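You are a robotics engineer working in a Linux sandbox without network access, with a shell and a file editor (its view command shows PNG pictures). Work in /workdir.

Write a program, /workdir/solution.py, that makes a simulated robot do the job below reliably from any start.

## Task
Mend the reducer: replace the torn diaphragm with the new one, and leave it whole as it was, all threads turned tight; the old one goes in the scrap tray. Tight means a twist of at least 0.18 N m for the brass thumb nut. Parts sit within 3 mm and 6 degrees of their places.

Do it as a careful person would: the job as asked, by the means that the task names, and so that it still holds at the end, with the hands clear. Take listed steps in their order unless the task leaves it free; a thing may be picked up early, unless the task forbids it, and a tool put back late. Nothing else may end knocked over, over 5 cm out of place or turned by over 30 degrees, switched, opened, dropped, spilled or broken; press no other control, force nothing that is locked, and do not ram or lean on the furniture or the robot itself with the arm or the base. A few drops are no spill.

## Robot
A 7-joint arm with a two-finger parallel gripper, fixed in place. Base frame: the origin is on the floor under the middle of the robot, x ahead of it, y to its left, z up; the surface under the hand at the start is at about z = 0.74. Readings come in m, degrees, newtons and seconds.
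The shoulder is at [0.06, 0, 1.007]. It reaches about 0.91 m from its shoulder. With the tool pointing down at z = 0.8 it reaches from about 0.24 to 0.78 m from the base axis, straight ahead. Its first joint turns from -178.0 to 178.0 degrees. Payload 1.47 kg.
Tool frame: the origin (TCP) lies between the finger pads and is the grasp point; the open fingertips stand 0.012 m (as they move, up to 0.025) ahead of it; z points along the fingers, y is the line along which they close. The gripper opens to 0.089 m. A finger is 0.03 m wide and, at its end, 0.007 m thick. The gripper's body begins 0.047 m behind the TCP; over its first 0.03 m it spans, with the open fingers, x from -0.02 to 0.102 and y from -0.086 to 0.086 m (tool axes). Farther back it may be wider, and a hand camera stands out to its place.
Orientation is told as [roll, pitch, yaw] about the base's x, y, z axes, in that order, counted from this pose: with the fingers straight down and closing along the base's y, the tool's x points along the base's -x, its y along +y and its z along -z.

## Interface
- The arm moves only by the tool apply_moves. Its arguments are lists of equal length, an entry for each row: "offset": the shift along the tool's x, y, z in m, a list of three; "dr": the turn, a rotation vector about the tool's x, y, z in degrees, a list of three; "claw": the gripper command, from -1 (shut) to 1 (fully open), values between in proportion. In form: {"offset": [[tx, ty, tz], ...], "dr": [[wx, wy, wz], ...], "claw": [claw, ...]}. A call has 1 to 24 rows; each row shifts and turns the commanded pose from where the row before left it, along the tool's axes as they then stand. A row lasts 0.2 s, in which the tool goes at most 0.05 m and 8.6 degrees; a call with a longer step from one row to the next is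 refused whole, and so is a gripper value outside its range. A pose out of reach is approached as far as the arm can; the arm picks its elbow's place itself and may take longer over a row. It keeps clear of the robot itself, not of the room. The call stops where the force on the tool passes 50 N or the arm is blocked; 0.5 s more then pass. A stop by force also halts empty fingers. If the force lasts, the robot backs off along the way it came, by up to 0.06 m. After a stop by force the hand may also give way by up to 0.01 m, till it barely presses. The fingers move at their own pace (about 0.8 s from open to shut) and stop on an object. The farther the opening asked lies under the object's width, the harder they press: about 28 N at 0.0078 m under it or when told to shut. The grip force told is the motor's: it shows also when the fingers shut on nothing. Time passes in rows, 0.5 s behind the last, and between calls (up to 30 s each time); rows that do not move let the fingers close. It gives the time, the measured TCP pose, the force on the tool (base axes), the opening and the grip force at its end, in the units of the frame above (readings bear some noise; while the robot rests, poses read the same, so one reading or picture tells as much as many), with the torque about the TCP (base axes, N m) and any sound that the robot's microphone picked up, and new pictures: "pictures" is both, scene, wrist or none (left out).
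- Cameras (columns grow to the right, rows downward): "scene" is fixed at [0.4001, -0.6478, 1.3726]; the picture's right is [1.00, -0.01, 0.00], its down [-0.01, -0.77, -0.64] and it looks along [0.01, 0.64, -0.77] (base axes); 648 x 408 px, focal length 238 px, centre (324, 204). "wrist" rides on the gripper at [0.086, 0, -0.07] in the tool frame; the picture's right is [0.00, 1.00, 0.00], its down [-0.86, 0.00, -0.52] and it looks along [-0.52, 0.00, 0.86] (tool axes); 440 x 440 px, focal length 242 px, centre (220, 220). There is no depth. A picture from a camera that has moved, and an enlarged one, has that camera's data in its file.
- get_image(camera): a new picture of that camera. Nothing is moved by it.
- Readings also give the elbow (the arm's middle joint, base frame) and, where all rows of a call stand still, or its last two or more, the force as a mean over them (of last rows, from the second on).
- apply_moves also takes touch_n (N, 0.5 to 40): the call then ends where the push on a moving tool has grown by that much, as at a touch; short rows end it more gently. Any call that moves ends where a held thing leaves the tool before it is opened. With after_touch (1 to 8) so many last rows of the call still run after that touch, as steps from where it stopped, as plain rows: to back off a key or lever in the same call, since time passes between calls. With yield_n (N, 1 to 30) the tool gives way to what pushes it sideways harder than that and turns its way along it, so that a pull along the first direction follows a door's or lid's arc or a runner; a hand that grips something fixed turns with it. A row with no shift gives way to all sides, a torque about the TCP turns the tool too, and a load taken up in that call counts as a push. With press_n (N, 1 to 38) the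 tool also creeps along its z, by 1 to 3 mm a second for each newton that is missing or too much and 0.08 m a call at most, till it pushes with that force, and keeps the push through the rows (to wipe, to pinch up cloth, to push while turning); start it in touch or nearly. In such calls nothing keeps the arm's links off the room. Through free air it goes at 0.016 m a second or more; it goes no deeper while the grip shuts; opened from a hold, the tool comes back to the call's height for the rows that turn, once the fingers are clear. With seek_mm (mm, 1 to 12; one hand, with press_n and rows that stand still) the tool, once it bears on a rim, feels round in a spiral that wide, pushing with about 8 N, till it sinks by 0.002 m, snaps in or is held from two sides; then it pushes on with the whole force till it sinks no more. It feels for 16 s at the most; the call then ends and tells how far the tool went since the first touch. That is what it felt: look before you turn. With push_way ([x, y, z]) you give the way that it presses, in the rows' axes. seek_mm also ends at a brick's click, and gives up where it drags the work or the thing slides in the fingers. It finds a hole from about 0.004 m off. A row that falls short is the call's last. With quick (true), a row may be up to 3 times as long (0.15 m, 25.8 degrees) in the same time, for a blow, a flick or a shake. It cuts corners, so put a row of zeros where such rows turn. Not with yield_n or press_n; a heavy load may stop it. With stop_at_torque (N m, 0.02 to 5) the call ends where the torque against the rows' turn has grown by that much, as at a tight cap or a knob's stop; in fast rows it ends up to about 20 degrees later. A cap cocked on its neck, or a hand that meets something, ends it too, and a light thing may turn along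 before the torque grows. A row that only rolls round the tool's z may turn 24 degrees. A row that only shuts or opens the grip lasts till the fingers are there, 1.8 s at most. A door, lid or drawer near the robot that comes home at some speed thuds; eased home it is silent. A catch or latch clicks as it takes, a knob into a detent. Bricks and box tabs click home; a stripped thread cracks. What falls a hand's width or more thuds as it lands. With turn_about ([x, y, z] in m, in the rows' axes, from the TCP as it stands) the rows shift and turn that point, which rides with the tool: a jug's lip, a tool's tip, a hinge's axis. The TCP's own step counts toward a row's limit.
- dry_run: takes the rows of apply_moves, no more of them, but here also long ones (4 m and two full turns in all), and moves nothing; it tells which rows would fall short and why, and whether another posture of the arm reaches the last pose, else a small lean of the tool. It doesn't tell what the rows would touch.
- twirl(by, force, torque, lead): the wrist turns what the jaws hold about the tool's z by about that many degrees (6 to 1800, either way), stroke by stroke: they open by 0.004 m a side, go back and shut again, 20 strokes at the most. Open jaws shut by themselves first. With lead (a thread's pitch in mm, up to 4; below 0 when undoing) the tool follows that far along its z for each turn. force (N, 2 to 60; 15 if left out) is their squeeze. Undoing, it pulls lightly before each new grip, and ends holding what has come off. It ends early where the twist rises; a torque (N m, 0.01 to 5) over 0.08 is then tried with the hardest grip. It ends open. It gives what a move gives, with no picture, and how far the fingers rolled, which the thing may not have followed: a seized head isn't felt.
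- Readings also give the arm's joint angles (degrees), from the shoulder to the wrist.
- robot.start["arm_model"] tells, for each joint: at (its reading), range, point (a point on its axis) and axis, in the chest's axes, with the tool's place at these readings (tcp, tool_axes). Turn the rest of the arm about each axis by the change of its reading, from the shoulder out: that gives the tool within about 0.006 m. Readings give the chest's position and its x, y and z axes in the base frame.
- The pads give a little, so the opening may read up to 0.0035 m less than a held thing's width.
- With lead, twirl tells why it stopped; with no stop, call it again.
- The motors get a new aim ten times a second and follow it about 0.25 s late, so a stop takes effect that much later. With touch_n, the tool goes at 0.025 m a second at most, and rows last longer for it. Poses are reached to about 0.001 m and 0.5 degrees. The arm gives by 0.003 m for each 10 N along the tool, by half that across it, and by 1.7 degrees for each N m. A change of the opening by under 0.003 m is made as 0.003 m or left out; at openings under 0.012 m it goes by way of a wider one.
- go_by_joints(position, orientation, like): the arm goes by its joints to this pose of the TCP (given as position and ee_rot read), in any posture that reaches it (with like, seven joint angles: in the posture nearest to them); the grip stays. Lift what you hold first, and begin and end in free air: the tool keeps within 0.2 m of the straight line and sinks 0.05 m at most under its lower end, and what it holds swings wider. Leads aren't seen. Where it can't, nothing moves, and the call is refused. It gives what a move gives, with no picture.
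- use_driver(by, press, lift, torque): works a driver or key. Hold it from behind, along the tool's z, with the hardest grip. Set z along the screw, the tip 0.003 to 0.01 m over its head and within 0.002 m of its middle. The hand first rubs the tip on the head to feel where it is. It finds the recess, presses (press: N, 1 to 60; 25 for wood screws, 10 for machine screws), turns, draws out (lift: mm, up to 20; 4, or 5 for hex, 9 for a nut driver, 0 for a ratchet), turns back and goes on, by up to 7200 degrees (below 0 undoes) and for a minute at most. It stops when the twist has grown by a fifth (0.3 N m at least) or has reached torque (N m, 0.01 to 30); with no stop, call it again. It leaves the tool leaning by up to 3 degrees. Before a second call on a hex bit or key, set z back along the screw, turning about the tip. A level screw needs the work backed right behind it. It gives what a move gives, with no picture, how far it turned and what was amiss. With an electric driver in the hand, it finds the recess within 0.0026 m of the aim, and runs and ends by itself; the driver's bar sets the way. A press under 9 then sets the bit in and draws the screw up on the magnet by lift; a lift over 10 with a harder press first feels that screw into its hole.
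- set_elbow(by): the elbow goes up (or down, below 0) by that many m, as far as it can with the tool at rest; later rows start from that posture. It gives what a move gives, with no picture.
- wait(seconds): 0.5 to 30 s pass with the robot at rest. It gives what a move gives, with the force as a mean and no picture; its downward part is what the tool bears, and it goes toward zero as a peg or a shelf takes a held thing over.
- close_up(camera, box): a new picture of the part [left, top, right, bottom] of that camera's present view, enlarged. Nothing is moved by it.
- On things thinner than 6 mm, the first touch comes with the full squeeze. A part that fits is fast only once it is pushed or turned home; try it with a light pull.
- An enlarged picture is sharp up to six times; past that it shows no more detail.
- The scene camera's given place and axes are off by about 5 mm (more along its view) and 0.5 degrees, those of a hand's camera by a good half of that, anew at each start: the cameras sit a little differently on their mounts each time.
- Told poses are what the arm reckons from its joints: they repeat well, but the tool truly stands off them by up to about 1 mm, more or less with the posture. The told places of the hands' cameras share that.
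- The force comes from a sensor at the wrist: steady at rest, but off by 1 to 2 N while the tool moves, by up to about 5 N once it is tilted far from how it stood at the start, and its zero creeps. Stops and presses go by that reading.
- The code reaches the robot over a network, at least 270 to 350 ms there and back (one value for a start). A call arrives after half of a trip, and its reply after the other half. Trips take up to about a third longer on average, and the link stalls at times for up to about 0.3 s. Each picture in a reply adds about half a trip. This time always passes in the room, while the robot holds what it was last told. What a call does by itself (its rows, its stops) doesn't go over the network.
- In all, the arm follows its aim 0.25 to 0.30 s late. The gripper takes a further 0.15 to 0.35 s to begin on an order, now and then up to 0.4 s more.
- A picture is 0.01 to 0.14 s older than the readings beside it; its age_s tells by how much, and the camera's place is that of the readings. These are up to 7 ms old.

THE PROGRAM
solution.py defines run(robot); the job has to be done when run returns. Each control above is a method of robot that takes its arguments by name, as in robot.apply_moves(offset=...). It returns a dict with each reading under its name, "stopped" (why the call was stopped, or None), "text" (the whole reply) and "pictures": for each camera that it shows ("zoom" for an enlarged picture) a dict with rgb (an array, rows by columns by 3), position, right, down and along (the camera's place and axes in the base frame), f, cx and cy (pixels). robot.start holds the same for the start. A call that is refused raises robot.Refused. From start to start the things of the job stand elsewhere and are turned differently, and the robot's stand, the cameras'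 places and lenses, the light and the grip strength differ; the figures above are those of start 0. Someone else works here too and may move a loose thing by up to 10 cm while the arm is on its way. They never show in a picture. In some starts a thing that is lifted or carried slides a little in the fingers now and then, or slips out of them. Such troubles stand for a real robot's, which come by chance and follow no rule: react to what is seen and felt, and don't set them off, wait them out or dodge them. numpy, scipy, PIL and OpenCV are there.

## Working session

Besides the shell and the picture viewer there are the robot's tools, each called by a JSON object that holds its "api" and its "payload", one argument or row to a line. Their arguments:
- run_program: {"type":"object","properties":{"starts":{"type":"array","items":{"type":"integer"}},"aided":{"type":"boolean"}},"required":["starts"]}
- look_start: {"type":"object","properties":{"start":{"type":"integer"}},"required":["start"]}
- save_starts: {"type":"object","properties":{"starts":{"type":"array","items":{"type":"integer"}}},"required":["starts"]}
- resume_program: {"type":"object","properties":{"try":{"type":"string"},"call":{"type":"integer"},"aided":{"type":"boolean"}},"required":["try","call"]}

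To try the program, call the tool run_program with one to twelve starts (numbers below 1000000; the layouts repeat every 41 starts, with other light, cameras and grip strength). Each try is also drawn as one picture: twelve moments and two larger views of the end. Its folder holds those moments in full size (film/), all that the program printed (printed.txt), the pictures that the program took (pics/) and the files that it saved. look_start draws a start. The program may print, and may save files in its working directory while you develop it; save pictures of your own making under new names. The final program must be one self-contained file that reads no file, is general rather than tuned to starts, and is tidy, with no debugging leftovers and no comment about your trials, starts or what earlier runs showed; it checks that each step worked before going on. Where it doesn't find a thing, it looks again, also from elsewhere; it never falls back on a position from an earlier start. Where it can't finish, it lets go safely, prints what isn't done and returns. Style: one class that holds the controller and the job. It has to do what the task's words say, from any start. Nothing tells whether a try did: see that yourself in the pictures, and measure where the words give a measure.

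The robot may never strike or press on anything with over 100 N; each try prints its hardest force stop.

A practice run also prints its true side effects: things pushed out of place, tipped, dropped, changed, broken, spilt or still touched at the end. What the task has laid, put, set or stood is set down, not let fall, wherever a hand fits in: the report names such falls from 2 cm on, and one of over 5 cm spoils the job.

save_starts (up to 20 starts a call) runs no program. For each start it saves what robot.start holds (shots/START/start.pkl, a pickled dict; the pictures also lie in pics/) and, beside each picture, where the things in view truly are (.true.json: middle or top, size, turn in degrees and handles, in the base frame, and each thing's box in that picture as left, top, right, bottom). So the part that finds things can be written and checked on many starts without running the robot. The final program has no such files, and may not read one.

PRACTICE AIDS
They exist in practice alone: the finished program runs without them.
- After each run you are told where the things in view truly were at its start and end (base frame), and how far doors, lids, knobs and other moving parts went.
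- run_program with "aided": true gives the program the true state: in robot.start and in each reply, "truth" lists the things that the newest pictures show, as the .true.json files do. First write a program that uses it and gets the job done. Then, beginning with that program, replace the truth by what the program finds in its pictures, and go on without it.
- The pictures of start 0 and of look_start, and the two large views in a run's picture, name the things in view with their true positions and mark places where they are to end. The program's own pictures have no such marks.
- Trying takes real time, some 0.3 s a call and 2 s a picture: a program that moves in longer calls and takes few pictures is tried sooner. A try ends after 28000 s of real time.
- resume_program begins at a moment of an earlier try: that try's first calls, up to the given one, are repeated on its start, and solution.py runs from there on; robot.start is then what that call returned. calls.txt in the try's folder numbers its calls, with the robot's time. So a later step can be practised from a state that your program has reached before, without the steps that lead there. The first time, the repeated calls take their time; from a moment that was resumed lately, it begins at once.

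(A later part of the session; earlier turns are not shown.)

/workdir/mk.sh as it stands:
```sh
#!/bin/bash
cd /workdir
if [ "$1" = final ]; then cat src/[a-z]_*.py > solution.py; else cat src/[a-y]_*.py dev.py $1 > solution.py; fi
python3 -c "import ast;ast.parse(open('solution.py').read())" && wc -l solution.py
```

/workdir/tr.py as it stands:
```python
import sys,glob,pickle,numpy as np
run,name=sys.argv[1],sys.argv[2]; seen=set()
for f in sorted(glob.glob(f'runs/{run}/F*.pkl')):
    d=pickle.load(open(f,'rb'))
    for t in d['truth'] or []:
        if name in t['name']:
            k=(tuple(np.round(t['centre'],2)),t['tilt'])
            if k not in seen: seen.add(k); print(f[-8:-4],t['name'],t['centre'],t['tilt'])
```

```bash
cd /workdir && cat src/n_nuts.py src/t_job.py src/z_main.py dev.py; cat S.sh L.sh
```

```text
    # ---------------------------------------------------------------- the threads

    def stroke_room(self, nut):
        """How far the hand must lean to reach a nut's stud, and how far it can then turn to either side."""
        top, outward = self.raised(nut.home, 0.06), self.outward(nut.home[:3, 3])
        if self.reaches(self.grasp_pose(nut, top, outward, 0)):
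            return 0, MOST_TURN
        for lean in range(4, 30):
            poses = [(top, 0), (nut.home, -60), (nut.home, 60)]
            if all(self.reaches(self.grasp_pose(nut, pose, outward + turn, lean)) for pose, turn in poses):
                return lean, 60
        raise Trouble(f"the stud of the {nut.name} is out of reach")

    def swing(self, centre, angle, rise=0.0, pace=22.5, rest=False, **options):
        """Turn the hand about the upright through centre, anticlockwise from above, rising as it goes."""
        if self.tilt(self.tool) > 179 and self.gap(centre, self.tool[:3, 3]) < 0.001:
            count = int(np.ceil(abs(angle) / pace))
            path = [self.tool @ self.pose(-UP * rise * share, -UP * angle * share)
                    for share in np.arange(1, count + 1) / count]
        else:
            count = int(np.ceil(abs(angle) / min(pace, 8.0)))
            path = [self.pose(centre + UP * rise * share, UP * angle * share) @ self.pose(-centre) @ self.tool
                    for share in np.arange(1, count + 1) / count]
        return self.follow(path + path[-1:] * 3 * rest, **options)

    def turn_nut(self, angle, extra_rise=0.0, **options):
        """Turn the held nut along its thread. Tells whether it went all the way."""
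        centre = (self.tool @ self.in_hand)[:3, 3]
        return self.swing(centre, angle, PITCH * angle / 360 + extra_rise, **options)

    def wind(self, nut, rise, turn, lean):
        """Put the open fingers round a nut on its stud, the hand turned this far from outward."""
        if self.held:
            self.release(0.0065)
        nut.pose = self.raised(nut.home, rise)
        heading = self.outward(nut.home[:3, 3]) + turn
        if abs(heading - self.heading(self.tool)) > 2:
            self.swing(nut.home[:3, 3] if lean else self.tool[:3, 3], heading - self.heading(self.tool))
        grasp = self.grasp_pose(nut, nut.pose, self.heading(self.tool), lean)
        if np.abs(self.apply(grasp - self.tool, [UP * 0.02, -UP * 0.03])).max() > 0.0008:
            self.move(grasp)

    def straddle(self, nut, rise, lean):
        """Bring the open fingers down round a nut on its stud."""
        grasp = self.grasp_pose(nut, self.raised(nut.home, rise), self.outward(nut.home[:3, 3]), lean)
        if self.gap(grasp[:3, 3], self.tool[:3, 3]) > 0.003 or abs(self.heading(grasp) - self.heading(self.tool)) > 5:
            self.travel(self.raised(grasp, 0.025))
        self.set_opening(nut.shape.width + 0.006)
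        self.reach_down(nut, grasp)

    def comes_off(self, rest):
        """Pull lightly on the held nut, rest being the force without a pull. Tells whether it came."""
        clear = self.tool[2, 3] + 0.005
        for _ in range(8):
            if rest[2] - self.force[2] > 2.5:
                break
            if self.tool[2, 3] > clear:
                return True
            self.move(self.raised(self.easing(rest) @ self.tool, 0.002), 0.001, rest=True)
        return False

    def unscrew(self, nut):
        """Turn a nut off its stud, stroke by stroke, and keep it in the hand."""
        lean, half = self.stroke_room(nut)
        rise = max(0.0, nut.pose[2, 3] - nut.home[2, 3])
        self.straddle(nut, rise, lean)
        loosening = 40
        while rise < 0.012:
            self.wind(nut, min(rise, 0.007), -half, lean)
            rest = self.force
            self.grip(nut)
            if loosening:
                self.turn_nut(loosening, pace=4)
            self.turn_nut(2 * half - loosening, 0.002, rest=True)
            rise, loosening = rise + PITCH * half / 180, 0
            if self.comes_off(rest):
                return
        self.release()
        raise Trouble(f"the {nut.name} does not come off")

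    def start_thread(self, nut):
        """Set the held nut on its stud and turn it till a light pull shows that the thread has caught."""
        _, half = self.stroke_room(nut)
        stud = self.raised(nut.home, STUD_HEIGHT - NUT_HEIGHT)
        self.carry(self.tool_for(self.facing(stud), 0.014))
        for shift in FEELERS:
            self.check_grip()
            start = self.facing(self.pose(shift) @ stud)
            stroke = [self.tool_for(start @ self.pose(turn=UP * half * share)) for share in (1, 0.5, 0, -0.5, -1)]
            if not all(self.reaches(tool) and self.lean(tool) > -8 for tool in stroke):
                raise Setback(f"the {nut.name} has swung in the fingers")
            self.move(self.raised(stroke[0], 0.007))
            self.move(self.raised(stroke[0], 0.002), 0.002, rest=True)
            rest = self.force
            self.lower(self.raised(stud, -0.002))
            self.turn_nut(-2 * half, -0.0003, pace=12, stop_at_torque=SNUG_TORQUE)
            if not self.comes_off(rest):
                return
            self.move(self.raised(stroke[2], 0.007))
        raise Setback(f"the thread of the {nut.name} does not catch")

    def run_down(self, nut, rise):
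        """Turn a nut down its stud till it is snug."""
        lean, half = self.stroke_room(nut)
        while rise > -0.004:
            self.wind(nut, max(rise, 0.0), half, lean)
            self.grip(nut)
            if not self.turn_nut(-2 * half, pace=22.5 if rise > 0.002 else 11.5, stop_at_torque=SNUG_TORQUE):
                self.release(0.0065)
                return
            rise -= PITCH * half / 180
        self.release(0.0065)
        raise Setback(f"the {nut.name} turns without getting tight")

    def twist(self, nut):
        """The torque on the hand about a nut's stud, anticlockwise from above."""
        return (self.moment + np.cross(self.tool[:3, 3] - nut.home[:3, 3], self.force))[2]

    def tighten(self, nut):
        """Turn a snug nut on, a few degrees at a time, till the resting wrist feels the full torque."""
        lean, _ = self.stroke_room(nut)
        self.straddle(nut, 0.0, lean)
        self.wind(nut, 0.0, 45, lean)
        rest, highest = self.twist(nut), 0.0
        self.grip(nut)
        for _ in range(30):
            self.turn_nut(-3, pace=1.5)
            highest = max(highest, self.twist(nut) - rest)
            if highest >= AIMED_TORQUE:
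                break
        self.release(0.0065)
        if highest < TIGHT_TORQUE:
            raise Setback(f"the {nut.name} does not get tight")
        print(f"The {nut.name} is tightened to {highest:.2f} N m.")

    # ---------------------------------------------------------------- the job

    def on_stud(self, part):
        return part.kind == "nut" and self.gap(part.pose[:3, 3], part.home[:3, 3]) < 0.002 and self.tilt(part.pose) < 5

    def least_lean(self, part):
        """The lean to grip a part with, so that the hand reaches where it is to go."""
        if part is self.scrap:
            return self.lean(self.choose_grasp(part, self.tray, 0))
        return self.stroke_room(part)[0] if part.kind == "nut" else 0

    def take(self, part, grasp):
        if self.on_stud(part):
            self.unscrew(part)
        else:
            self.pick(part, grasp)

    def find(self, part):
        self.locate(part)
        part.place = self.pose(np.append(part.pose[:2, 3], self.bench))

    def remove(self, part):
        """Take a part off the reducer, until it is seen on its place on the bench or in the tray."""
        self.choose_place(part)
        for _ in range(6):
            grasp = self.locate(part, self.least_lean(part))
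            if self.sits_at(part, part.place, 0.04):
                return
            self.take(part, grasp)
            self.park()
            if part is self.scrap:
                self.choose_place(part)
        raise Trouble(f"the {part.name} does not stay where it is put")

    def refit(self, part):
        """Put a part on the reducer, until it is seen sitting in its home."""
        if part.under and not part.shape.period:
            part.home = self.pose(np.append(part.under.pose[:2, 3] - part.home[:2, 3], 0)) @ part.home
        for _ in range(8):
            fell = part.astray
            grasp = self.locate(part, self.least_lean(part))
            if self.sits_at(part, part.home, 0.003 if part.kind == "spring" else 0.0022):
                return
            askew = part.under and (fell or self.gap(part.pose[:3, 3], self.base[:3, 3]) < 0.1)
            awkward = self.tilt(part.pose) > 5 or abs(self.lean(grasp) - self.least_lean(part)) > 11
            if askew or awkward and not part.shape.period and not self.on_stud(part):
                self.remove(part)
                if askew:
                    self.refit(part.under)
                continue
            self.take(part, grasp)
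            if part.kind == "nut":
                self.start_thread(part)
                self.run_down(part, 0.005)
            else:
                self.insert()
        raise Trouble(f"the {part.name} does not sit in its place")

    def remove_spring(self, spring):
        """The spring goes with its seat, unless it has fallen off."""
        if "spring" not in spring.under.kind:
            if spring.pose is None:
                spring.pose, spring.astray = spring.under.pose, True
            self.remove(spring)

    def refit_spring(self, spring):
        if spring.pose is None:
            spring.pose = spring.home
        self.refit(spring)

    def steps(self):
        """The job as a list of (what is to be done, method, part)."""
        nuts = [self.add_part(f"{which} thumb nut", "nut", "brass", (x, y, NUT_HEIGHT))
                for which, (x, y) in zip(("far", "left", "right"), STUDS)]
        old = self.add_part("torn diaphragm", "diaphragm", "brown", UP * FLANGE_HEIGHT)
        new = self.add_part("new diaphragm", "diaphragm", "red", UP * FLANGE_HEIGHT, 0.014)
        seat = self.add_part("spring seat", "seat with spring", "white", UP * (FLANGE_HEIGHT + 0.003), 0.019, new)
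        spring = self.add_part("spring", "spring", "brass", UP * (FLANGE_HEIGHT + 0.012), 0.01, seat)
        cover = self.add_part("cover", "cover", "black", UP * COVER_HEIGHT, 0.04, spring)
        self.scrap, new.grip_opening = old, SOFT_GRIP
        new.pose = spring.pose = None
        cover.place = self.free_place(cover)
        return [("find", self.find, new),
                *[("take off", self.remove, part) for part in (*nuts, cover, seat)],
                ("take off", self.remove_spring, spring),
                ("scrap", self.remove, old),
                ("fit", self.refit, new),
                ("fit", self.refit, seat),
                ("fit", self.refit_spring, spring),
                ("fit", self.refit, cover),
                *[("screw on", self.refit, nut) for nut in nuts],
                *[("tighten", self.tighten, nut) for nut in nuts]]

    def attempt(self, method, part, tries=8):
        """Do a step. After a setback, put down what the hand holds and begin the step again."""
        for left in reversed(range(tries)):
            try:
                if self.held:
                    self.choose_place(self.held)
                    self.park()
                method(part)
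                return
            except Setback as setback:
                if not left:
                    raise
                print(f"Trying again: {setback}.")

    def withdraw(self):
        """Leave the hand empty and clear of everything."""
        with suppress(Trouble):
            if self.held:
                self.choose_place(self.held)
                self.park()
        with suppress(Trouble):
            if self.held:
                self.move(self.raised(self.tool, -self.height_over(self.base)), 0.004, touch_n=4)
                self.release()
        with suppress(Trouble):
            self.travel(self.vantage(self.base[:3, 3], 0.34))

    def run(self):
        steps = None
        try:
            self.find_reducer()
            self.survey_bench()
            steps = self.steps()
            while steps:
                self.attempt(*steps[0][1:])
                del steps[0]
            print("The diaphragm is replaced and the reducer is whole and tight.")
        except (Trouble, self.robot.Refused) as trouble:
            undone = [f"{verb} the {part.name}" for verb, _, part in steps or []]
            print(f"Stopped: {trouble}. Not done: {', '.join(undone) or 'the whole job'}.")
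        if self.base is not None:
            self.withdraw()


def run(robot):
    ReducerJob(robot).run()


import pickle, sys, time, traceback
TN={'nut':'brass thumb nut','cover':'reducer cover','spring':'reducer spring','seat':'spring seat','seat with spring':'spring seat'}
class Spy:
    def __init__(s,robot,log): s.r=robot; s.log=log; s.start=robot.start; s.Refused=robot.Refused; s.n=0; s.truth=None; s.t=0
    def __getattr__(s,name):
        def call(**k):
            o=getattr(s.r,name)(**k); s.n+=1
            if o.get('truth') is not None: s.truth=o['truth']
            if 'position' in o:
                s.last=o
                s.t=o['t']; f=sys._getframe(1); st=[]
                while f and len(st)<2:
                    if f.f_code.co_name not in('follow','move','set_opening'): st.append(f.f_code.co_name)
                    f=f.f_back
                ex={a:b for a,b in o.items() if not a.startswith(('joints allow','stopped in')) and a not in('mean force','t','position','ee_rot','ft_force','moment','width','grip_force','joint angles','stopped','text','pictures','truth','elbow','chest position','chest axes','arm_model')}
                s.log('  M%d t%.0f %s p%s r%s F%s Mz%.2f w%.4f g%.0f j%s %s %s'%(s.n,o['t'],'<'.join(st),o['position'],o['ee_rot'],o['ft_force'],o['moment'][2],o['width'],o['grip_force'],[int(o['joint angles'][i]) for i in (2,4,6)],'STOP '+o['stopped'][:60] if o['stopped'] else '','EXTRA '+str(ex)[:200] if ex else ''))
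            return o
        return call
def r1(v,k=1000): return np.round(np.array(v,float)*k,1).tolist()
class Dev(ReducerJob):
    def __init__(s,robot):
        s.f=open('log.txt','w',buffering=1); s.k=0
        super().__init__(Spy(robot,s.log))
    def log(s,*a): print(*a,file=s.f)
    def true(s,part,pose):
        name=TN.get(part.kind) or ('diaphragm' if part.colour=='red' else 'torn diaphragm')
        ts=[t for t in s.robot.truth or [] if t['name']==name]
        if not ts: return ''
        best=None
        for t in ts:
            for k in (0,120,240):
                c=s.apply(pose@s.pose(turn=UP*k),[.0128 if part.shape.period else 0,0,.0075 if 'seat' in part.kind else part.shape.height/2]); d=c-t['centre']
                if best is None or np.linalg.norm(d)<np.linalg.norm(best[0]): best=(d,t,k)
        d,t,k=best
        return 'ERR %s'%r1(s.pose(turn=-UP*s.heading(s.tool))[:3,:3]@d)+(' yaw %.1f'%s.wrap(s.bearing(pose[:3,0])+k-t['yaw']-90) if part.shape.period else '')+' ttilt %s z%s'%(t['tilt'],t['foot_top_z'])
    def fit(s,views,part,guesses,reach,slack,frame=None):
        t0=time.process_time(); pose,share=super().fit(views,part,guesses,reach,slack,frame); s.k+=1
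        if pose is None: return pose,share
        who=sys._getframe(1).f_code.co_name
        txt='F%d %s %s sh %.2f p%s tilt %.1f %s cpu%.1f'%(s.k,who,part.kind,share,r1(pose[:3,3]),s.tilt(pose),s.true(part,pose),time.process_time()-t0)
        if frame is not None and s.held:
            a=np.linalg.inv(s.tool)@pose; b=UP*part.shape.band
            txt+=' band %s d %s rot %s'%(r1(s.apply(a,b)),r1(s.apply(a,b)-s.apply(s.in_hand,b)),r1(Rotation.align_vectors((a[:3,:3]@s.in_hand[:3,:3].T).T,np.eye(3))[0].as_rotvec(degrees=True),1))
        s.log(txt)
        if who!='calibrate' or s.k%3==0:
            vs=[{**vars(v),'rgb':cv2.imencode('.png',np.clip(v.rgb*.8+.5,0,255).astype(np.uint8))[1],'load':v.load and (vars(v.load[0]),v.load[1])} for v in views]
            pickle.dump(dict(views=vs,kind=part.kind,colour=getattr(part,'colour','brass'),guesses=guesses,reach=reach,slack=slack,frame=frame,pose=pose,share=share,truth=s.robot.truth,who=who,in_hand=s.in_hand,base=s.base),open('F%03d.pkl'%s.k,'wb'))
        return pose,share
    def is_taken(s,part,pose):
        r=super().is_taken(part,pose)
        if r: s.log('TAKEN',part.name)
        return r
    def has_colour(s,view,part,pose):
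        r=super().has_colour(view,part,pose)
        if not r: s.log('NOCOLOUR',part.name)
        return r
    def lose_load(s):
        part=s.held; s.note(s.robot.wait(seconds=2)); s.robot.get_image(camera='scene'); p=s.tool@s.in_hand
        s.log('SLIP c%d'%s.robot.n,part.name,'at',r1(s.apply(np.linalg.inv(s.base),p[:3,3])),s.true(part,p),'w',s.opening); super().lose_load()
    def calibrate(s):
        r=super().calibrate(); s.log('CAL',r,r1(s.mount[:3]),r1(s.mount[3:6],57.3),r1(s.mount[6],100),'base',r1(s.base[:3,3]),'r %.3f'%s.gap(s.base[:3,3],s.shoulder)); return r
    def attempt(s,method,arguments,**k):
        s.log('STEP',method.__name__,arguments.name,'call',s.robot.n,'t',s.robot.t)
        def m(*a):
            try: return method(*a)
            except Trouble as e: s.log('SETBACK',e,'call',s.robot.n); raise
        return super().attempt(m,arguments,**k)
def run(robot):
    j=Dev(robot)
    try: j.run()
    except Exception: j.log(traceback.format_exc()); print(traceback.format_exc()[-900:])
    j.log('END t',j.robot.t)
#!/bin/bash
# summary of a run
for d in /workdir/runs/$1_*; do echo "== $(basename $d) $(grep ^CAL $d/log.txt | sed 's/.* r /r /' | tr '\n' ' ') $(grep ^END $d/log.txt) nocol:$(grep -c NOCOL $d/log.txt) examine:$(grep -c ' examine ' $d/log.txt) low:$(grep -E '^F[0-9]+ (measure|settle|check_grip) (nut|cover|seat|spring)' $d/log.txt | grep -E 'sh 0\.[0-5]' | cut -d' ' -f1 | tr '\n' ' ')"; grep -E "^(SETBACK|SLIP|DROP|Trace)" $d/log.txt | grep -v "slipped out" | sed 's/ERR \[[^]]*\]//; s/ thumb nut//' | cut -c1-150; done
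#!/bin/bash
# L.sh rundir from to : log lines between call numbers
awk -v a=$2 -v b=$3 '/^  M[0-9]/{n=substr($1,2)+0} n>=a && n<=b' /workdir/runs/$1/log.txt | sed 's/ cpu[0-9.]*//; s/ttilt 0 //; s/STOP stopped in row \([0-9]*\): the force on.*/TOUCH\1/; s/STOP stopped in row \([0-9]*\): the torque.*/TORQ\1/; s/, /,/g; s/^  //; s/\([^0-9]\)0\./\1./g' | cut -c1-${4:-170}
```

```bash
cd /workdir && ./S.sh 027; python3 tr.py 027_start8 cover | tail -20; ls runs/027_start8 | grep -v pkl; ls runs/027_start9 | grep -v pkl; cat ps.py
```

```text
== 027_start12 r 0.603  END t 1711.8 nocol:0 examine:9 low:F120 F154 
SLIP c261 cover at [-73.9, -74.1, 82.2]  yaw -95.5 ttilt 10 z[0.739, 0.819] w 0.0
SLIP c343 torn diaphragm at [37.4, -65.0, 67.6]  yaw -2.5 ttilt 37 z[0.723, 0.839] w 0.0
SLIP c390 new diaphragm at [-134.0, 77.5, 30.9]  yaw 1.5 ttilt 0 z[0.74, 0.762] w 0.0112
SLIP c407 new diaphragm at [-138.8, 86.1, 27.2]  yaw 0.3 ttilt 0 z[0.74, 0.762] w 0.0112
SLIP c424 new diaphragm at [-138.9, 85.9, 5.4]  yaw 0.0 ttilt 0 z[0.74, 0.762] w 0.0129
SLIP c506 cover at [-53.0, -10.7, 108.4]  yaw -103.0 ttilt 6 z[0.739, 0.807] w 0.0
SLIP c605 cover at [-8.9, -2.3, 108.4]  yaw 0.1 ttilt 0 z[0.8, 0.855] w 0.0
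SLIP c653 cover at [-93.4, -26.5, 72.8]  yaw -78.3 ttilt 5 z[0.739, 0.806] w 0.0
== 027_start13 r 0.619  END t 1521.6 nocol:0 examine:7 low:
SLIP c258 cover at [-82.8, 82.1, 78.7]  yaw 122.9 ttilt 10 z[0.739, 0.816] w 0.0
SLIP c336 torn diaphragm at [58.5, -197.4, 45.0]  yaw 1.8 ttilt 16 z[0.732, 0.799] w 0.0
SLIP c442 cover at [-46.0, 46.3, 109.5]  yaw 27.5 ttilt 45 z[0.734, 0.891] w 0.0
SLIP c551 cover at [-18.8, 18.2, 110.1]  yaw 90.6 ttilt 9 z[0.733, 0.814] w 0.0
SLIP c592 cover at [-58.6, 10.1, 109.4]  yaw 90.7 ttilt 0 z[0.74, 0.795] w 0.0
== 027_start8 r 0.674  END t 2700.6 nocol:52 examine:177 low:F193 F195 F196 F276 F278 F279 F365 F367 F368 F388 F390 F391 F409 F411 F412 
SLIP c317 cover at [-125.1, -30.2, 59.9]  yaw 6.6 ttilt 6 z[0.739, 0.808] w 0.0
SLIP c400 torn diaphragm at [6.2, -39.2, 81.9]  yaw 37.2 ttilt 38 z[0.714, 0.833] w 0.0
SLIP c515 cover at [-156.5, -26.9, 30.0]  yaw -1.5 ttilt 0 z[0.74, 0.795] w 0.0156
SLIP c620 cover at [-10.1, -2.3, 109.5]  yaw -0.8 ttilt 0 z[0.8, 0.855] w 0.0
SLIP c668 cover at [-29.3, -6.6, 109.9]  yaw -115.5 ttilt 120 z[0.675, 0.85] w 0.0
SETBACK the fingers missed the cover call 770
SETBACK the cover was not found call 871
SETBACK the fingers missed the cover call 917
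SETBACK the cover was not found call 1033
SETBACK the fingers missed the cover call 1079
SETBACK the fingers missed the cover call 1126
SETBACK the fingers missed the cover call 1168
== 027_start9 r 0.619  END t 1584.0 nocol:0 examine:7 low:F53 F163 
SLIP c224 right at [-138.9, 92.2, 16.4]  ttilt 0 z[0.74, 0.765] w 0.0
SLIP c278 cover at [-85.9, -92.2, 46.1]  yaw 110.4 ttilt 15 z[0.739, 0.832] w 0.0316
SLIP c358 torn diaphragm at [37.9, -124.6, 63.3]  yaw -13.0 ttilt 24 z[0.742, 0.823] w 0.0
SLIP c464 cover at [-204.9, -19.9, 30.3]  yaw 6.8 ttilt 0 z[0.74, 0.795] w 0.0153
SLIP c548 cover at [-119.2, -27.5, 70.1]  yaw -87.6 ttilt 5 z[0.74, 0.806] w 0.0
SLIP c592 cover at [-81.7, -82.7, 77.7]  w 0.0
F003 reducer cover [0.2, -0.673, 0.827] 0
F050 reducer cover [0.16, -0.554, 0.774] 6
F053 reducer cover [0.154, -0.412, 0.781] 1
F054 reducer cover [0.153, -0.414, 0.767] 0
F105 reducer cover [0.174, -0.515, 0.767] 0
F112 reducer cover [0.154, -0.413, 0.781] 0
F122 reducer cover [0.201, -0.673, 0.879] 0
F123 reducer cover [0.2, -0.673, 0.872] 1
F134 reducer cover [0.155, -0.479, 0.781] 0
F135 reducer cover [0.155, -0.478, 0.767] 0
F141 reducer cover [0.127, -0.422, 0.762] 120
calls.txt
film
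film.png
log.txt
pics
printed.txt
solution.py
calls.txt
film
film.png
log.txt
pics
printed.txt
solution.py


class Stress(Dev):
    arm=0
    def carry(s,goal):
        if s.arm and s.held.name in s.names:
            path=s.lowest_way(goal)[:-1]
            if len(path)>3:
                s.arm-=1
                w=np.array([(t@s.in_hand)[2,3]-s.bench for t in path]).clip(.002); k=s.rng.choice(len(path),p=w/w.sum())
                s.follow(path[:k+1],touch_n=8); c=s.claw; s.set_opening(s.opening+.008); s.feel(); s.claw=c; s.follow([s.tool]); s.log('DROP held'); s.held.grip_opening and s.lose_load()
        super().carry(goal)
    def steps(s):
        full=super().steps(); s.rng=np.random.default_rng(int(round(s.base[0,3]*20))*1000+int(round(s.base[1,3]*20))+SEED*100000)
        n0,n1,n2,old,new,seat,spring,cover=s.parts
        def arm(p): s.arm=1; s.names=[p.name]
        def lose(p):
            arm(p)
            try:
                s.take(p,s.locate(p,s.least_lean(p))); s.carry(s.tool_for(s.facing(p.home),.021))
            except Setback as e: s.log('SETBACK',e)
        if MODE=='nut':
            n=s.parts[s.rng.integers(3)]
            return [full[0],('take off',s.remove,n)]+[('lose',lose,n),('take off',s.remove,n)]*N
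        A=lambda p:('arm',arm,p)
        if MODE=='cover': return full[:4]+[A(cover),full[4],full[5],full[6],A(old)]+full[7:11]+[A(cover),full[11],A(cover),full[4],A(cover),full[11]]
        if MODE=='seat': return full[:5]+[A(seat),full[5],full[6],full[7],A(new),full[8]]+[A(seat),full[9],full[10]]
        if MODE=='dia': return full[:7]+[A(old),full[7]]+[A(new),full[8],('take off',s.remove,new)]*N
Dev=Stress
```

View /workdir/runs/027_start8/film.png

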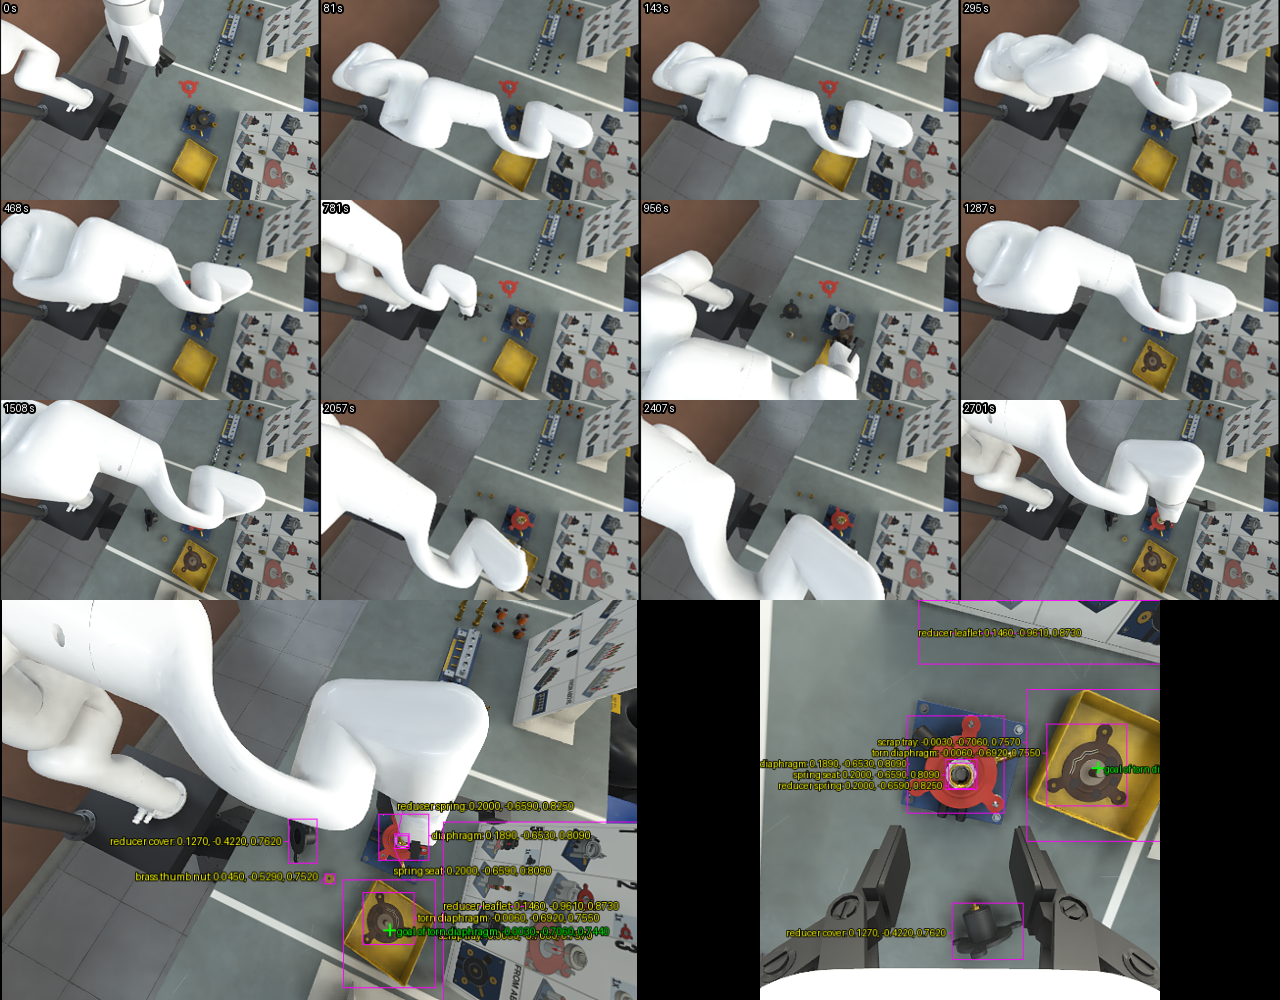

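```bash
cd /workdir && ./L.sh 027_start8 755 771 220; ./mk.sh
```

```text
M756 t1748 travel<examine p[.1216,-.6496,.9297] r[.2,20.0,83.9] F[-.1,-.4,.7] Mz.02 w.0887 g0 j[-1,-6,17]  
F191 resolve cover sh .30 p[4.0,-697.4,740.9] tilt .9 ERR [276.7,-100.7,6.3] yaw -144.8 ttilt 120 z[.675,.85]
F192 resolve cover sh .52 p[4.1,-697.3,740.8] tilt .1 ERR [279.0,-82.6,6.3] yaw 126.6 ttilt 120 z[.675,.85]
F193 settle cover sh .52 p[4.1,-697.3,740.7] tilt .0 ERR [279.0,-82.5,6.2] yaw 126.6 ttilt 120 z[.675,.85]
M758 t1754 travel<approach p[.0067,-.6964,.8923] r[-.3,2.1,85.3] F[.6,-.7,.9] Mz.02 w.0568 g0 j[0,1,0]  
M759 t1757 travel<approach p[.0034,-.6974,.8361] r[-.3,2.0,85.3] F[.5,-1.1,1.1] Mz.02 w.0568 g0 j[1,-1,0]  
M760 t1759 travel<choose_place p[.0023,-.6969,.8916] r[-.1,1.9,85.3] F[.5,-.7,1.2] Mz.02 w.0568 g0 j[0,0,0]  
M761 t1762 travel<choose_place p[.1531,-.4614,.9472] r[.0,9.9,101.8] F[.4,-.7,1.4] Mz.02 w.0887 g0 j[5,0,-1]  
M763 t1765 travel<measure p[.0073,-.6521,.8972] r[-.1,19.9,85.3] F[.4,-.8,1.1] Mz.00 w.0887 g0 j[0,0,0]  
F194 measure cover sh .79 p[4.2,-697.7,740.3] tilt .0 ERR [277.2,-89.6,5.8] yaw 126.6 ttilt 120 z[.675,.85]
M765 t1769 travel<approach p[.0045,-.6978,.8918] r[.2,2.2,85.3] F[.4,-.8,.8] Mz.02 w.0568 g0 j[0,0,0]  
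M766 t1773 travel<approach p[.0041,-.6969,.8363] r[.2,2.3,85.3] F[.5,-.8,1.0] Mz.02 w.0568 g0 j[0,0,0]  
F195 measure cover sh .54 p[4.6,-697.8,740.1] tilt .9 ERR [277.7,-88.8,5.7] yaw 126.6 ttilt 120 z[.675,.85]
F196 settle cover sh .51 p[4.6,-697.9,740.1] tilt .0 ERR [277.4,-89.0,5.6] yaw 126.6 ttilt 120 z[.675,.85]
M768 t1777 reach_down<pick p[.0052,-.698,.7824] r[.2,2.3,85.3] F[.4,-.8,1.1] Mz.03 w.0568 g0 j[-1,0,0]  
M769 t1779 grip<pick p[.0051,-.698,.7828] r[.3,2.4,85.3] F[.3,-.9,.9] Mz.03 w.0112 g28 j[-1,0,0]  
M770 t1781 grip<pick p[.0052,-.698,.7827] r[.3,2.3,85.3] F[.4,-.8,1.2] Mz.02 w.0571 g0 j[-1,0,0]  
SETBACK the fingers missed the cover call 770
M771 t1783 travel<locate p[.0047,-.6981,.8931] r[.3,2.4,85.3] F[.9,-.7,1.2] Mz.02 w.0571 g0 j[-1,1,0]  
1679 solution.py
```

{"api": "run_program", "payload": {
  "starts": [41,44,48,51,55,58],
  "aided": true
}}

```text
start 41: the program ran to its end; ended at 1523 s after 662 calls; force stops 0; side effects: none; picture: runs/028_start41/film.png
truly, at the start (base frame, m): diaphragm middle [0.589, -0.194, 0.751], turned -73.0 degrees; reducer cover middle [0.546, -0.405, 0.827], turned -135.0 degrees; brass thumb nut middle [0.58, -0.438, 0.817], turned -135.0 degrees; brass thumb nut middle [0.553, -0.338, 0.817], turned -135.0 degrees; brass thumb nut middle [0.479, -0.412, 0.817], turned -135.0 degrees; scrap top [0.456, -0.61, 0.744], turned -144.0 degrees
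truly, at the end (base frame, m): diaphragm middle [0.546, -0.404, 0.809], turned -135.0 degrees; reducer cover middle [0.547, -0.405, 0.827], turned -135.0 degrees; brass thumb nut middle [0.58, -0.438, 0.817], turned 73.0 degrees; brass thumb nut middle [0.553, -0.338, 0.817], turned 81.0 degrees; brass thumb nut middle [0.479, -0.412, 0.817], turned 70.0 degrees; torn diaphragm middle [0.452, -0.615, 0.755], turned -153.0 degrees; scrap top [0.456, -0.61, 0.744], turned -144.0 degrees; scrap tray middle [0.456, -0.61, 0.757], turned -144.0 degrees; reducer leaflet middle [0.761, -0.669, 0.873], turned -123.0 degrees
Trying again: the new diaphragm slipped out of the fingers.
The far thumb nut is tightened to 0.27 N m.
The left thumb nut is tightened to 0.34 N m.
The right thumb nut is tightened to 0.27 N m.
The diaphragm is replaced and the reducer is whole and tight.

start 44: the program ran to its end; ended at 1687 s after 731 calls; force stops 0; side effects: none; picture: runs/028_start44/film.png
truly, at the start (base frame, m): diaphragm middle [0.741, 0.184, 0.751], turned 56.0 degrees; reducer cover middle [0.723, 0.0, 0.827], turned -90.0 degrees; brass thumb nut middle [0.77, 0.0, 0.817], turned -90.0 degrees; brass thumb nut middle [0.68, 0.052, 0.817], turned -90.0 degrees; brass thumb nut middle [0.68, -0.052, 0.817], turned -90.0 degrees; torn diaphragm middle [0.723, 0.0, 0.809], turned -90.0 degrees; scrap top [0.811, -0.219, 0.744], turned -92.0 degrees
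truly, at the end (base frame, m): diaphragm middle [0.703, 0.01, 0.809], turned 30.0 degrees; reducer cover middle [0.723, 0.0, 0.827], turned -90.0 degrees; brass thumb nut middle [0.77, 0.0, 0.817], turned -6.0 degrees; brass thumb nut middle [0.68, 0.052, 0.817], turned 118.0 degrees; brass thumb nut middle [0.68, -0.052, 0.817], turned 108.0 degrees; torn diaphragm middle [0.816, -0.229, 0.755], turned -106.0 degrees; scrap top [0.811, -0.219, 0.744], turned -92.0 degrees; scrap tray middle [0.811, -0.219, 0.757], turned -92.0 degrees; reducer leaflet middle [1.055, -0.088, 0.873], turned -80.0 degrees; temperature sensor middle [0.69, 0.384, 0.765], turned -90.0 degrees
truly, parts that move: brown carton front top flap turns from 90 (shut) to 0 (open) degrees: 0 at the start, 0 to 0 on the way, 0 at the end; brown carton left top flap turns from 90 (shut) to 0 (open) degrees: 0 at the start, 0 to 0 on the way, 0 at the end
The far thumb nut is tightened to 0.34 N m.
The left thumb nut is tightened to 0.26 N m.
The right thumb nut is tightened to 0.30 N m.
The diaphragm is replaced and the reducer is whole and tight.

start 48: the program ran to its end; ended at 1473 s after 650 calls; force stops 0; side effects: none; picture: runs/028_start48/film.png
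truly, at the start (base frame, m): diaphragm middle [0.535, 0.354, 0.751], turned 121.0 degrees; reducer cover middle [0.673, 0.2, 0.827], turned -90.0 degrees; brass thumb nut middle [0.72, 0.2, 0.817], turned -90.0 degrees; brass thumb nut middle [0.63, 0.252, 0.817], turned -90.0 degrees; brass thumb nut middle [0.63, 0.148, 0.817], turned -90.0 degrees; torn diaphragm middle [0.673, 0.2, 0.809], turned -90.0 degrees; scrap top [0.708, -0.026, 0.744], turned -90.0 degrees
truly, at the end (base frame, m): diaphragm middle [0.654, 0.189, 0.809], turned 150.0 degrees; reducer cover middle [0.672, 0.2, 0.827], turned -90.0 degrees; brass thumb nut middle [0.72, 0.2, 0.817], turned 113.0 degrees; brass thumb nut middle [0.63, 0.252, 0.817], turned 103.0 degrees; brass thumb nut middle [0.63, 0.148, 0.817], turned 98.0 degrees; torn diaphragm middle [0.715, -0.04, 0.755], turned -108.0 degrees; scrap top [0.708, -0.026, 0.744], turned -90.0 degrees; scrap tray middle [0.708, -0.026, 0.757], turned -90.0 degrees; reducer leaflet middle [0.978, 0.275, 0.873], turned -82.0 degrees
truly, parts that move: brown carton front top flap turns from 90 (shut) to 0 (open) degrees: 0 at the start, 0 to 0 on the way, 0 at the end; brown carton left top flap turns from 90 (shut) to 0 (open) degrees: 0 at the start, 0 to 0 on the way, 0 at the end
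The far thumb nut is tightened to 0.26 N m.
The left thumb nut is tightened to 0.39 N m.
The right thumb nut is tightened to 0.35 N m.
The diaphragm is replaced and the reducer is whole and tight.

start 51: the program ran to its end; ended at 1562 s after 711 calls; force stops 0; side effects: none; picture: runs/028_start51/film.png
truly, at the start (base frame, m): diaphragm middle [0.598, 0.191, 0.751], turned 55.0 degrees; reducer cover middle [0.673, 0.0, 0.827], turned -90.0 degrees; brass thumb nut middle [0.72, 0.0, 0.817], turned -90.0 degrees; brass thumb nut middle [0.63, 0.052, 0.817], turned -90.0 degrees; brass thumb nut middle [0.63, -0.052, 0.817], turned -90.0 degrees; torn diaphragm middle [0.673, 0.0, 0.809], turned -90.0 degrees; scrap top [0.724, -0.195, 0.744], turned -75.0 degrees; temperature sensor middle [0.64, 0.384, 0.765], turned -90.0 degrees
truly, at the end (base frame, m): diaphragm middle [0.654, 0.011, 0.809], turned 30.0 degrees; reducer cover middle [0.673, 0.0, 0.827], turned -90.0 degrees; brass thumb nut middle [0.72, 0.0, 0.817], turned 114.0 degrees; brass thumb nut middle [0.63, 0.052, 0.817], turned 117.0 degrees; brass thumb nut middle [0.63, -0.052, 0.817], turned 108.0 degrees; torn diaphragm middle [0.74, -0.21, 0.755], turned -107.0 degrees; scrap top [0.724, -0.195, 0.744], turned -75.0 degrees; scrap tray middle [0.724, -0.195, 0.757], turned -75.0 degrees; reducer leaflet middle [0.988, -0.079, 0.873], turned -88.0 degrees; temperature sensor middle [0.64, 0.384, 0.765], turned -90.0 degrees
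The far thumb nut is tightened to 0.30 N m.
The left thumb nut is tightened to 0.30 N m.
The right thumb nut is tightened to 0.32 N m.
The diaphragm is replaced and the reducer is whole and tight.

start 55: the program ran to its end; ended at 1707 s after 739 calls; force stops 0; side effects: none; picture: runs/028_start55/film.png
truly, at the start (base frame, m): diaphragm middle [0.553, 0.171, 0.751], turned -81.0 degrees; reducer cover middle [0.673, 0.0, 0.827], turned -90.0 degrees; brass thumb nut middle [0.72, 0.0, 0.817], turned -90.0 degrees; brass thumb nut middle [0.63, 0.052, 0.817], turned -90.0 degrees; brass thumb nut middle [0.63, -0.052, 0.817], turned -90.0 degrees; torn diaphragm middle [0.673, 0.0, 0.809], turned -90.0 degrees; scrap top [0.696, -0.203, 0.744], turned -96.0 degrees
truly, at the end (base frame, m): diaphragm middle [0.673, -0.001, 0.809], turned -90.0 degrees; reducer cover middle [0.672, 0.0, 0.827], turned -90.0 degrees; brass thumb nut middle [0.72, 0.0, 0.817], turned 114.0 degrees; brass thumb nut middle [0.63, 0.052, 0.817], turned 115.0 degrees; brass thumb nut middle [0.63, -0.052, 0.817], turned 105.0 degrees; torn diaphragm middle [0.699, -0.212, 0.755], turned -107.0 degrees; scrap top [0.696, -0.203, 0.744], turned -96.0 degrees; scrap tray middle [0.696, -0.203, 0.757], turned -96.0 degrees; reducer leaflet middle [1.013, -0.056, 0.873], turned -109.0 degrees; temperature sensor middle [0.64, 0.384, 0.765], turned -90.0 degrees
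truly, parts that move: brown carton left top flap turns from 90 (shut) to 0 (open) degrees: 0 at the start, 0 to 0 on the way, 0 at the end
The far thumb nut is tightened to 0.28 N m.
The left thumb nut is tightened to 0.34 N m.
The right thumb nut is tightened to 0.33 N m.
The diaphragm is replaced and the reducer is whole and tight.

start 58: the program ran to its end; ended at 1490 s after 655 calls; force stops 0; side effects: none; picture: runs/028_start58/film.png
truly, at the start (base frame, m): diaphragm middle [0.404, -0.311, 0.751], turned -160.0 degrees; reducer cover middle [0.476, -0.476, 0.827], turned -135.0 degrees; brass thumb nut middle [0.509, -0.509, 0.817], turned -135.0 degrees; brass thumb nut middle [0.482, -0.409, 0.817], turned -135.0 degrees; brass thumb nut middle [0.409, -0.482, 0.817], turned -135.0 degrees; torn diaphragm middle [0.476, -0.476, 0.809], turned -135.0 degrees; scrap top [0.333, -0.626, 0.744], turned -125.0 degrees
truly, at the end (base frame, m): diaphragm middle [0.476, -0.475, 0.809], turned -135.0 degrees; reducer cover middle [0.475, -0.475, 0.827], turned -135.0 degrees; brass thumb nut middle [0.509, -0.509, 0.817], turned 64.0 degrees; brass thumb nut middle [0.482, -0.409, 0.817], turned 70.0 degrees; brass thumb nut middle [0.409, -0.482, 0.817], turned 57.0 degrees; torn diaphragm middle [0.331, -0.647, 0.755], turned -151.0 degrees; scrap top [0.333, -0.626, 0.744], turned -125.0 degrees; scrap tray middle [0.333, -0.626, 0.757], turned -125.0 degrees; reducer leaflet middle [0.755, -0.612, 0.873], turned -134.0 degrees
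Trying again: the new diaphragm slipped out of the fingers.
The far thumb nut is tightened to 0.26 N m.
The left thumb nut is tightened to 0.26 N m.
The right thumb nut is tightened to 0.28 N m.
The diaphragm is replaced and the reducer is whole and tight.
```

```bash
cd /workdir && ./S.sh 028; grep -n "diaphragm" runs/028_start44/log.txt | grep "^[0-9]*:F" | cut -c1-130 | head -30; cat v.py | head -40
```

```text
== 028_start41 r 0.620  END t 1522.6 nocol:0 examine:2 low:
SLIP c337 new diaphragm at [-68.0, 99.9, 73.8]  yaw -2.6 ttilt 13 z[0.731, 0.788] w 0.0115
== 028_start44 r 0.650  END t 1687.0 nocol:0 examine:1 low:
== 028_start48 r 0.632  END t 1472.9 nocol:0 examine:1 low:
== 028_start51 r 0.601  END t 1561.8 nocol:5 examine:15 low:F92 F96 F117 
== 028_start55 r 0.600  END t 1706.6 nocol:0 examine:1 low:F104 
== 028_start58 r 0.619  END t 1489.5 nocol:0 examine:2 low:
SLIP c345 new diaphragm at [0.7, -0.4, 68.7]  yaw -0.2 ttilt 0 z[0.811, 0.833] w 0.0123
36:F22 examine diaphragm sh 0.65 p[751.8, 177.7, 740.4] tilt 3.0 ERR [5.1, 3.7, -0.2] yaw -25.7 ttilt 0 z[0.74, 0.762] cpu0.2
39:F23 resolve diaphragm sh 0.58 p[751.8, 177.4, 739.6] tilt 0.1 ERR [5.4, 3.3, -0.4] yaw -25.9 ttilt 0 z[0.74, 0.762] cpu0.7
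40:F24 resolve diaphragm sh 0.75 p[751.8, 177.5, 739.5] tilt 0.2 ERR [0.3, 0.6, -0.6] yaw -0.3 ttilt 0 z[0.74, 0.762] cpu0.4
41:F25 settle diaphragm sh 0.74 p[751.8, 177.5, 739.5] tilt 0.0 ERR [0.4, 0.6, -0.5] yaw -0.3 ttilt 0 z[0.74, 0.762] cpu0.1
369:F61 measure diaphragm sh 0.66 p[709.8, 0.8, 797.3] tilt 0.0 ERR [0.6, 0.8, -0.7] yaw 0.1 ttilt 0 z[0.798, 0.82] cpu2.1
372:F62 measure diaphragm sh 0.67 p[709.7, 0.9, 797.5] tilt 0.0 ERR [0.5, 0.9, -0.5] yaw 0.1 ttilt 0 z[0.798, 0.82] cpu0.2
373:F63 settle diaphragm sh 0.66 p[709.7, 0.9, 797.5] tilt 0.0 ERR [0.5, 0.9, -0.5] yaw 0.1 ttilt 0 z[0.798, 0.82] cpu0.1
384:F64 check_grip diaphragm sh 0.69 p[804.6, -225.1, 757.1] tilt 3.3 ERR [0.1, 0.5, -0.2] yaw -0.3 ttilt 5 z[0.753, 0.785] cpu0.2
385:F65 check_grip diaphragm sh 0.74 p[804.5, -225.3, 756.3] tilt 4.7 ERR [-0.2, 0.3, -0.7] yaw -0.1 ttilt 5 z[0.753, 0.785] cpu0.
386:F66 check_grip diaphragm sh 0.65 p[804.4, -225.8, 756.2] tilt 4.5 ERR [-0.1, -0.0, -0.8] yaw 0.6 ttilt 5 z[0.753, 0.785] cpu0.
387:F67 check_grip diaphragm sh 0.57 p[804.3, -226.4, 756.0] tilt 4.4 ERR [-0.0, -0.4, -1.0] yaw 1.1 ttilt 5 z[0.753, 0.785] cpu0.
394:F68 measure diaphragm sh 0.74 p[804.3, -225.3, 743.5] tilt 0.0 ERR [0.5, 0.3, -0.5] yaw -0.1 ttilt 0 z[0.744, 0.766] cpu1.9
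397:F69 measure diaphragm sh 0.74 p[804.1, -225.4, 743.8] tilt 0.2 ERR [0.3, 0.2, -0.2] yaw -0.1 ttilt 0 z[0.744, 0.766] cpu0.2
398:F70 settle diaphragm sh 0.74 p[804.1, -225.3, 743.7] tilt 0.0 ERR [0.3, 0.2, -0.3] yaw -0.1 ttilt 0 z[0.744, 0.766] cpu0.1
402:F71 measure diaphragm sh 0.75 p[752.0, 177.6, 739.3] tilt 0.0 ERR [0.6, 0.7, -0.7] yaw -0.3 ttilt 0 z[0.74, 0.762] cpu1.9
405:F72 measure diaphragm sh 0.77 p[751.9, 177.5, 739.6] tilt 0.1 ERR [0.5, 0.6, -0.4] yaw -0.3 ttilt 0 z[0.74, 0.762] cpu0.2
406:F73 settle diaphragm sh 0.77 p[751.9, 177.5, 739.6] tilt 0.0 ERR [0.5, 0.6, -0.4] yaw -0.3 ttilt 0 z[0.74, 0.762] cpu0.1
411:F74 check_grip diaphragm sh 0.84 p[710.0, -0.3, 823.9] tilt 0.4 ERR [-0.5, -1.2, -0.2] yaw -0.9 ttilt 0 z[0.823, 0.846] cpu0.2
412:F75 check_grip diaphragm sh 0.80 p[709.4, -0.1, 822.6] tilt 0.8 ERR [-0.9, -0.9, -1.3] yaw -0.9 ttilt 0 z[0.823, 0.846] cpu0.2
413:F76 check_grip diaphragm sh 0.71 p[709.6, 0.6, 822.7] tilt 0.7 ERR [-0.6, 0.0, -1.1] yaw -1.6 ttilt 0 z[0.823, 0.846] cpu0.2 b
414:F77 check_grip diaphragm sh 0.48 p[709.6, -2.2, 823.4] tilt 0.7 ERR [-0.6, -2.6, -0.7] yaw 0.8 ttilt 0 z[0.823, 0.846] cpu0.2 
417:F78 check_grip diaphragm sh 0.83 p[709.5, 0.2, 817.6] tilt 0.5 ERR [-0.9, -0.8, -0.3] yaw -0.9 ttilt 1 z[0.816, 0.841] cpu0.2 
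418:F79 check_grip diaphragm sh 0.80 p[709.2, 0.4, 817.1] tilt 0.8 ERR [-1.1, -0.5, -0.8] yaw -1.0 ttilt 1 z[0.816, 0.841] cpu0.2 
419:F80 check_grip diaphragm sh 0.73 p[709.4, 1.0, 816.8] tilt 1.2 ERR [-0.9, 0.3, -0.9] yaw -1.6 ttilt 1 z[0.816, 0.841] cpu0.2 b
420:F81 check_grip diaphragm sh 0.46 p[708.2, 1.0, 817.6] tilt 9.5 ERR [-0.4, 0.3, 0.9] yaw -0.7 ttilt 1 z[0.816, 0.841] cpu0.2 ba
427:F82 measure diaphragm sh 0.65 p[710.1, -0.1, 798.3] tilt 0.0 ERR [-0.3, 0.9, 0.3] yaw 0.1 ttilt 0 z[0.798, 0.82] cpu1.8
430:F83 measure diaphragm sh 0.65 p[710.2, -0.3, 797.9] tilt 0.1 ERR [-0.3, 0.7, -0.1] yaw 0.1 ttilt 0 z[0.798, 0.82] cpu0.2
431:F84 settle diaphragm sh 0.64 p[710.1, -0.3, 797.8] tilt 0.0 ERR [-0.3, 0.7, -0.2] yaw 0.1 ttilt 0 z[0.798, 0.82] cpu0.1
import sys
from off import *
J=blank(); ims=[]; sc=float(sys.argv[1]); n=int(sys.argv[2])
for a in sys.argv[3:]:
    if not a.isdigit(): run_=a; continue
    d=loadF(run_,int(a))
    for v in d.views: ims.append(draw(J,v,d.part,d.pose,sc,f'{run_[9:]} F{a} {d.share:.2f}'))
cv2.imwrite('pics/a.png',mont(ims,n))
```

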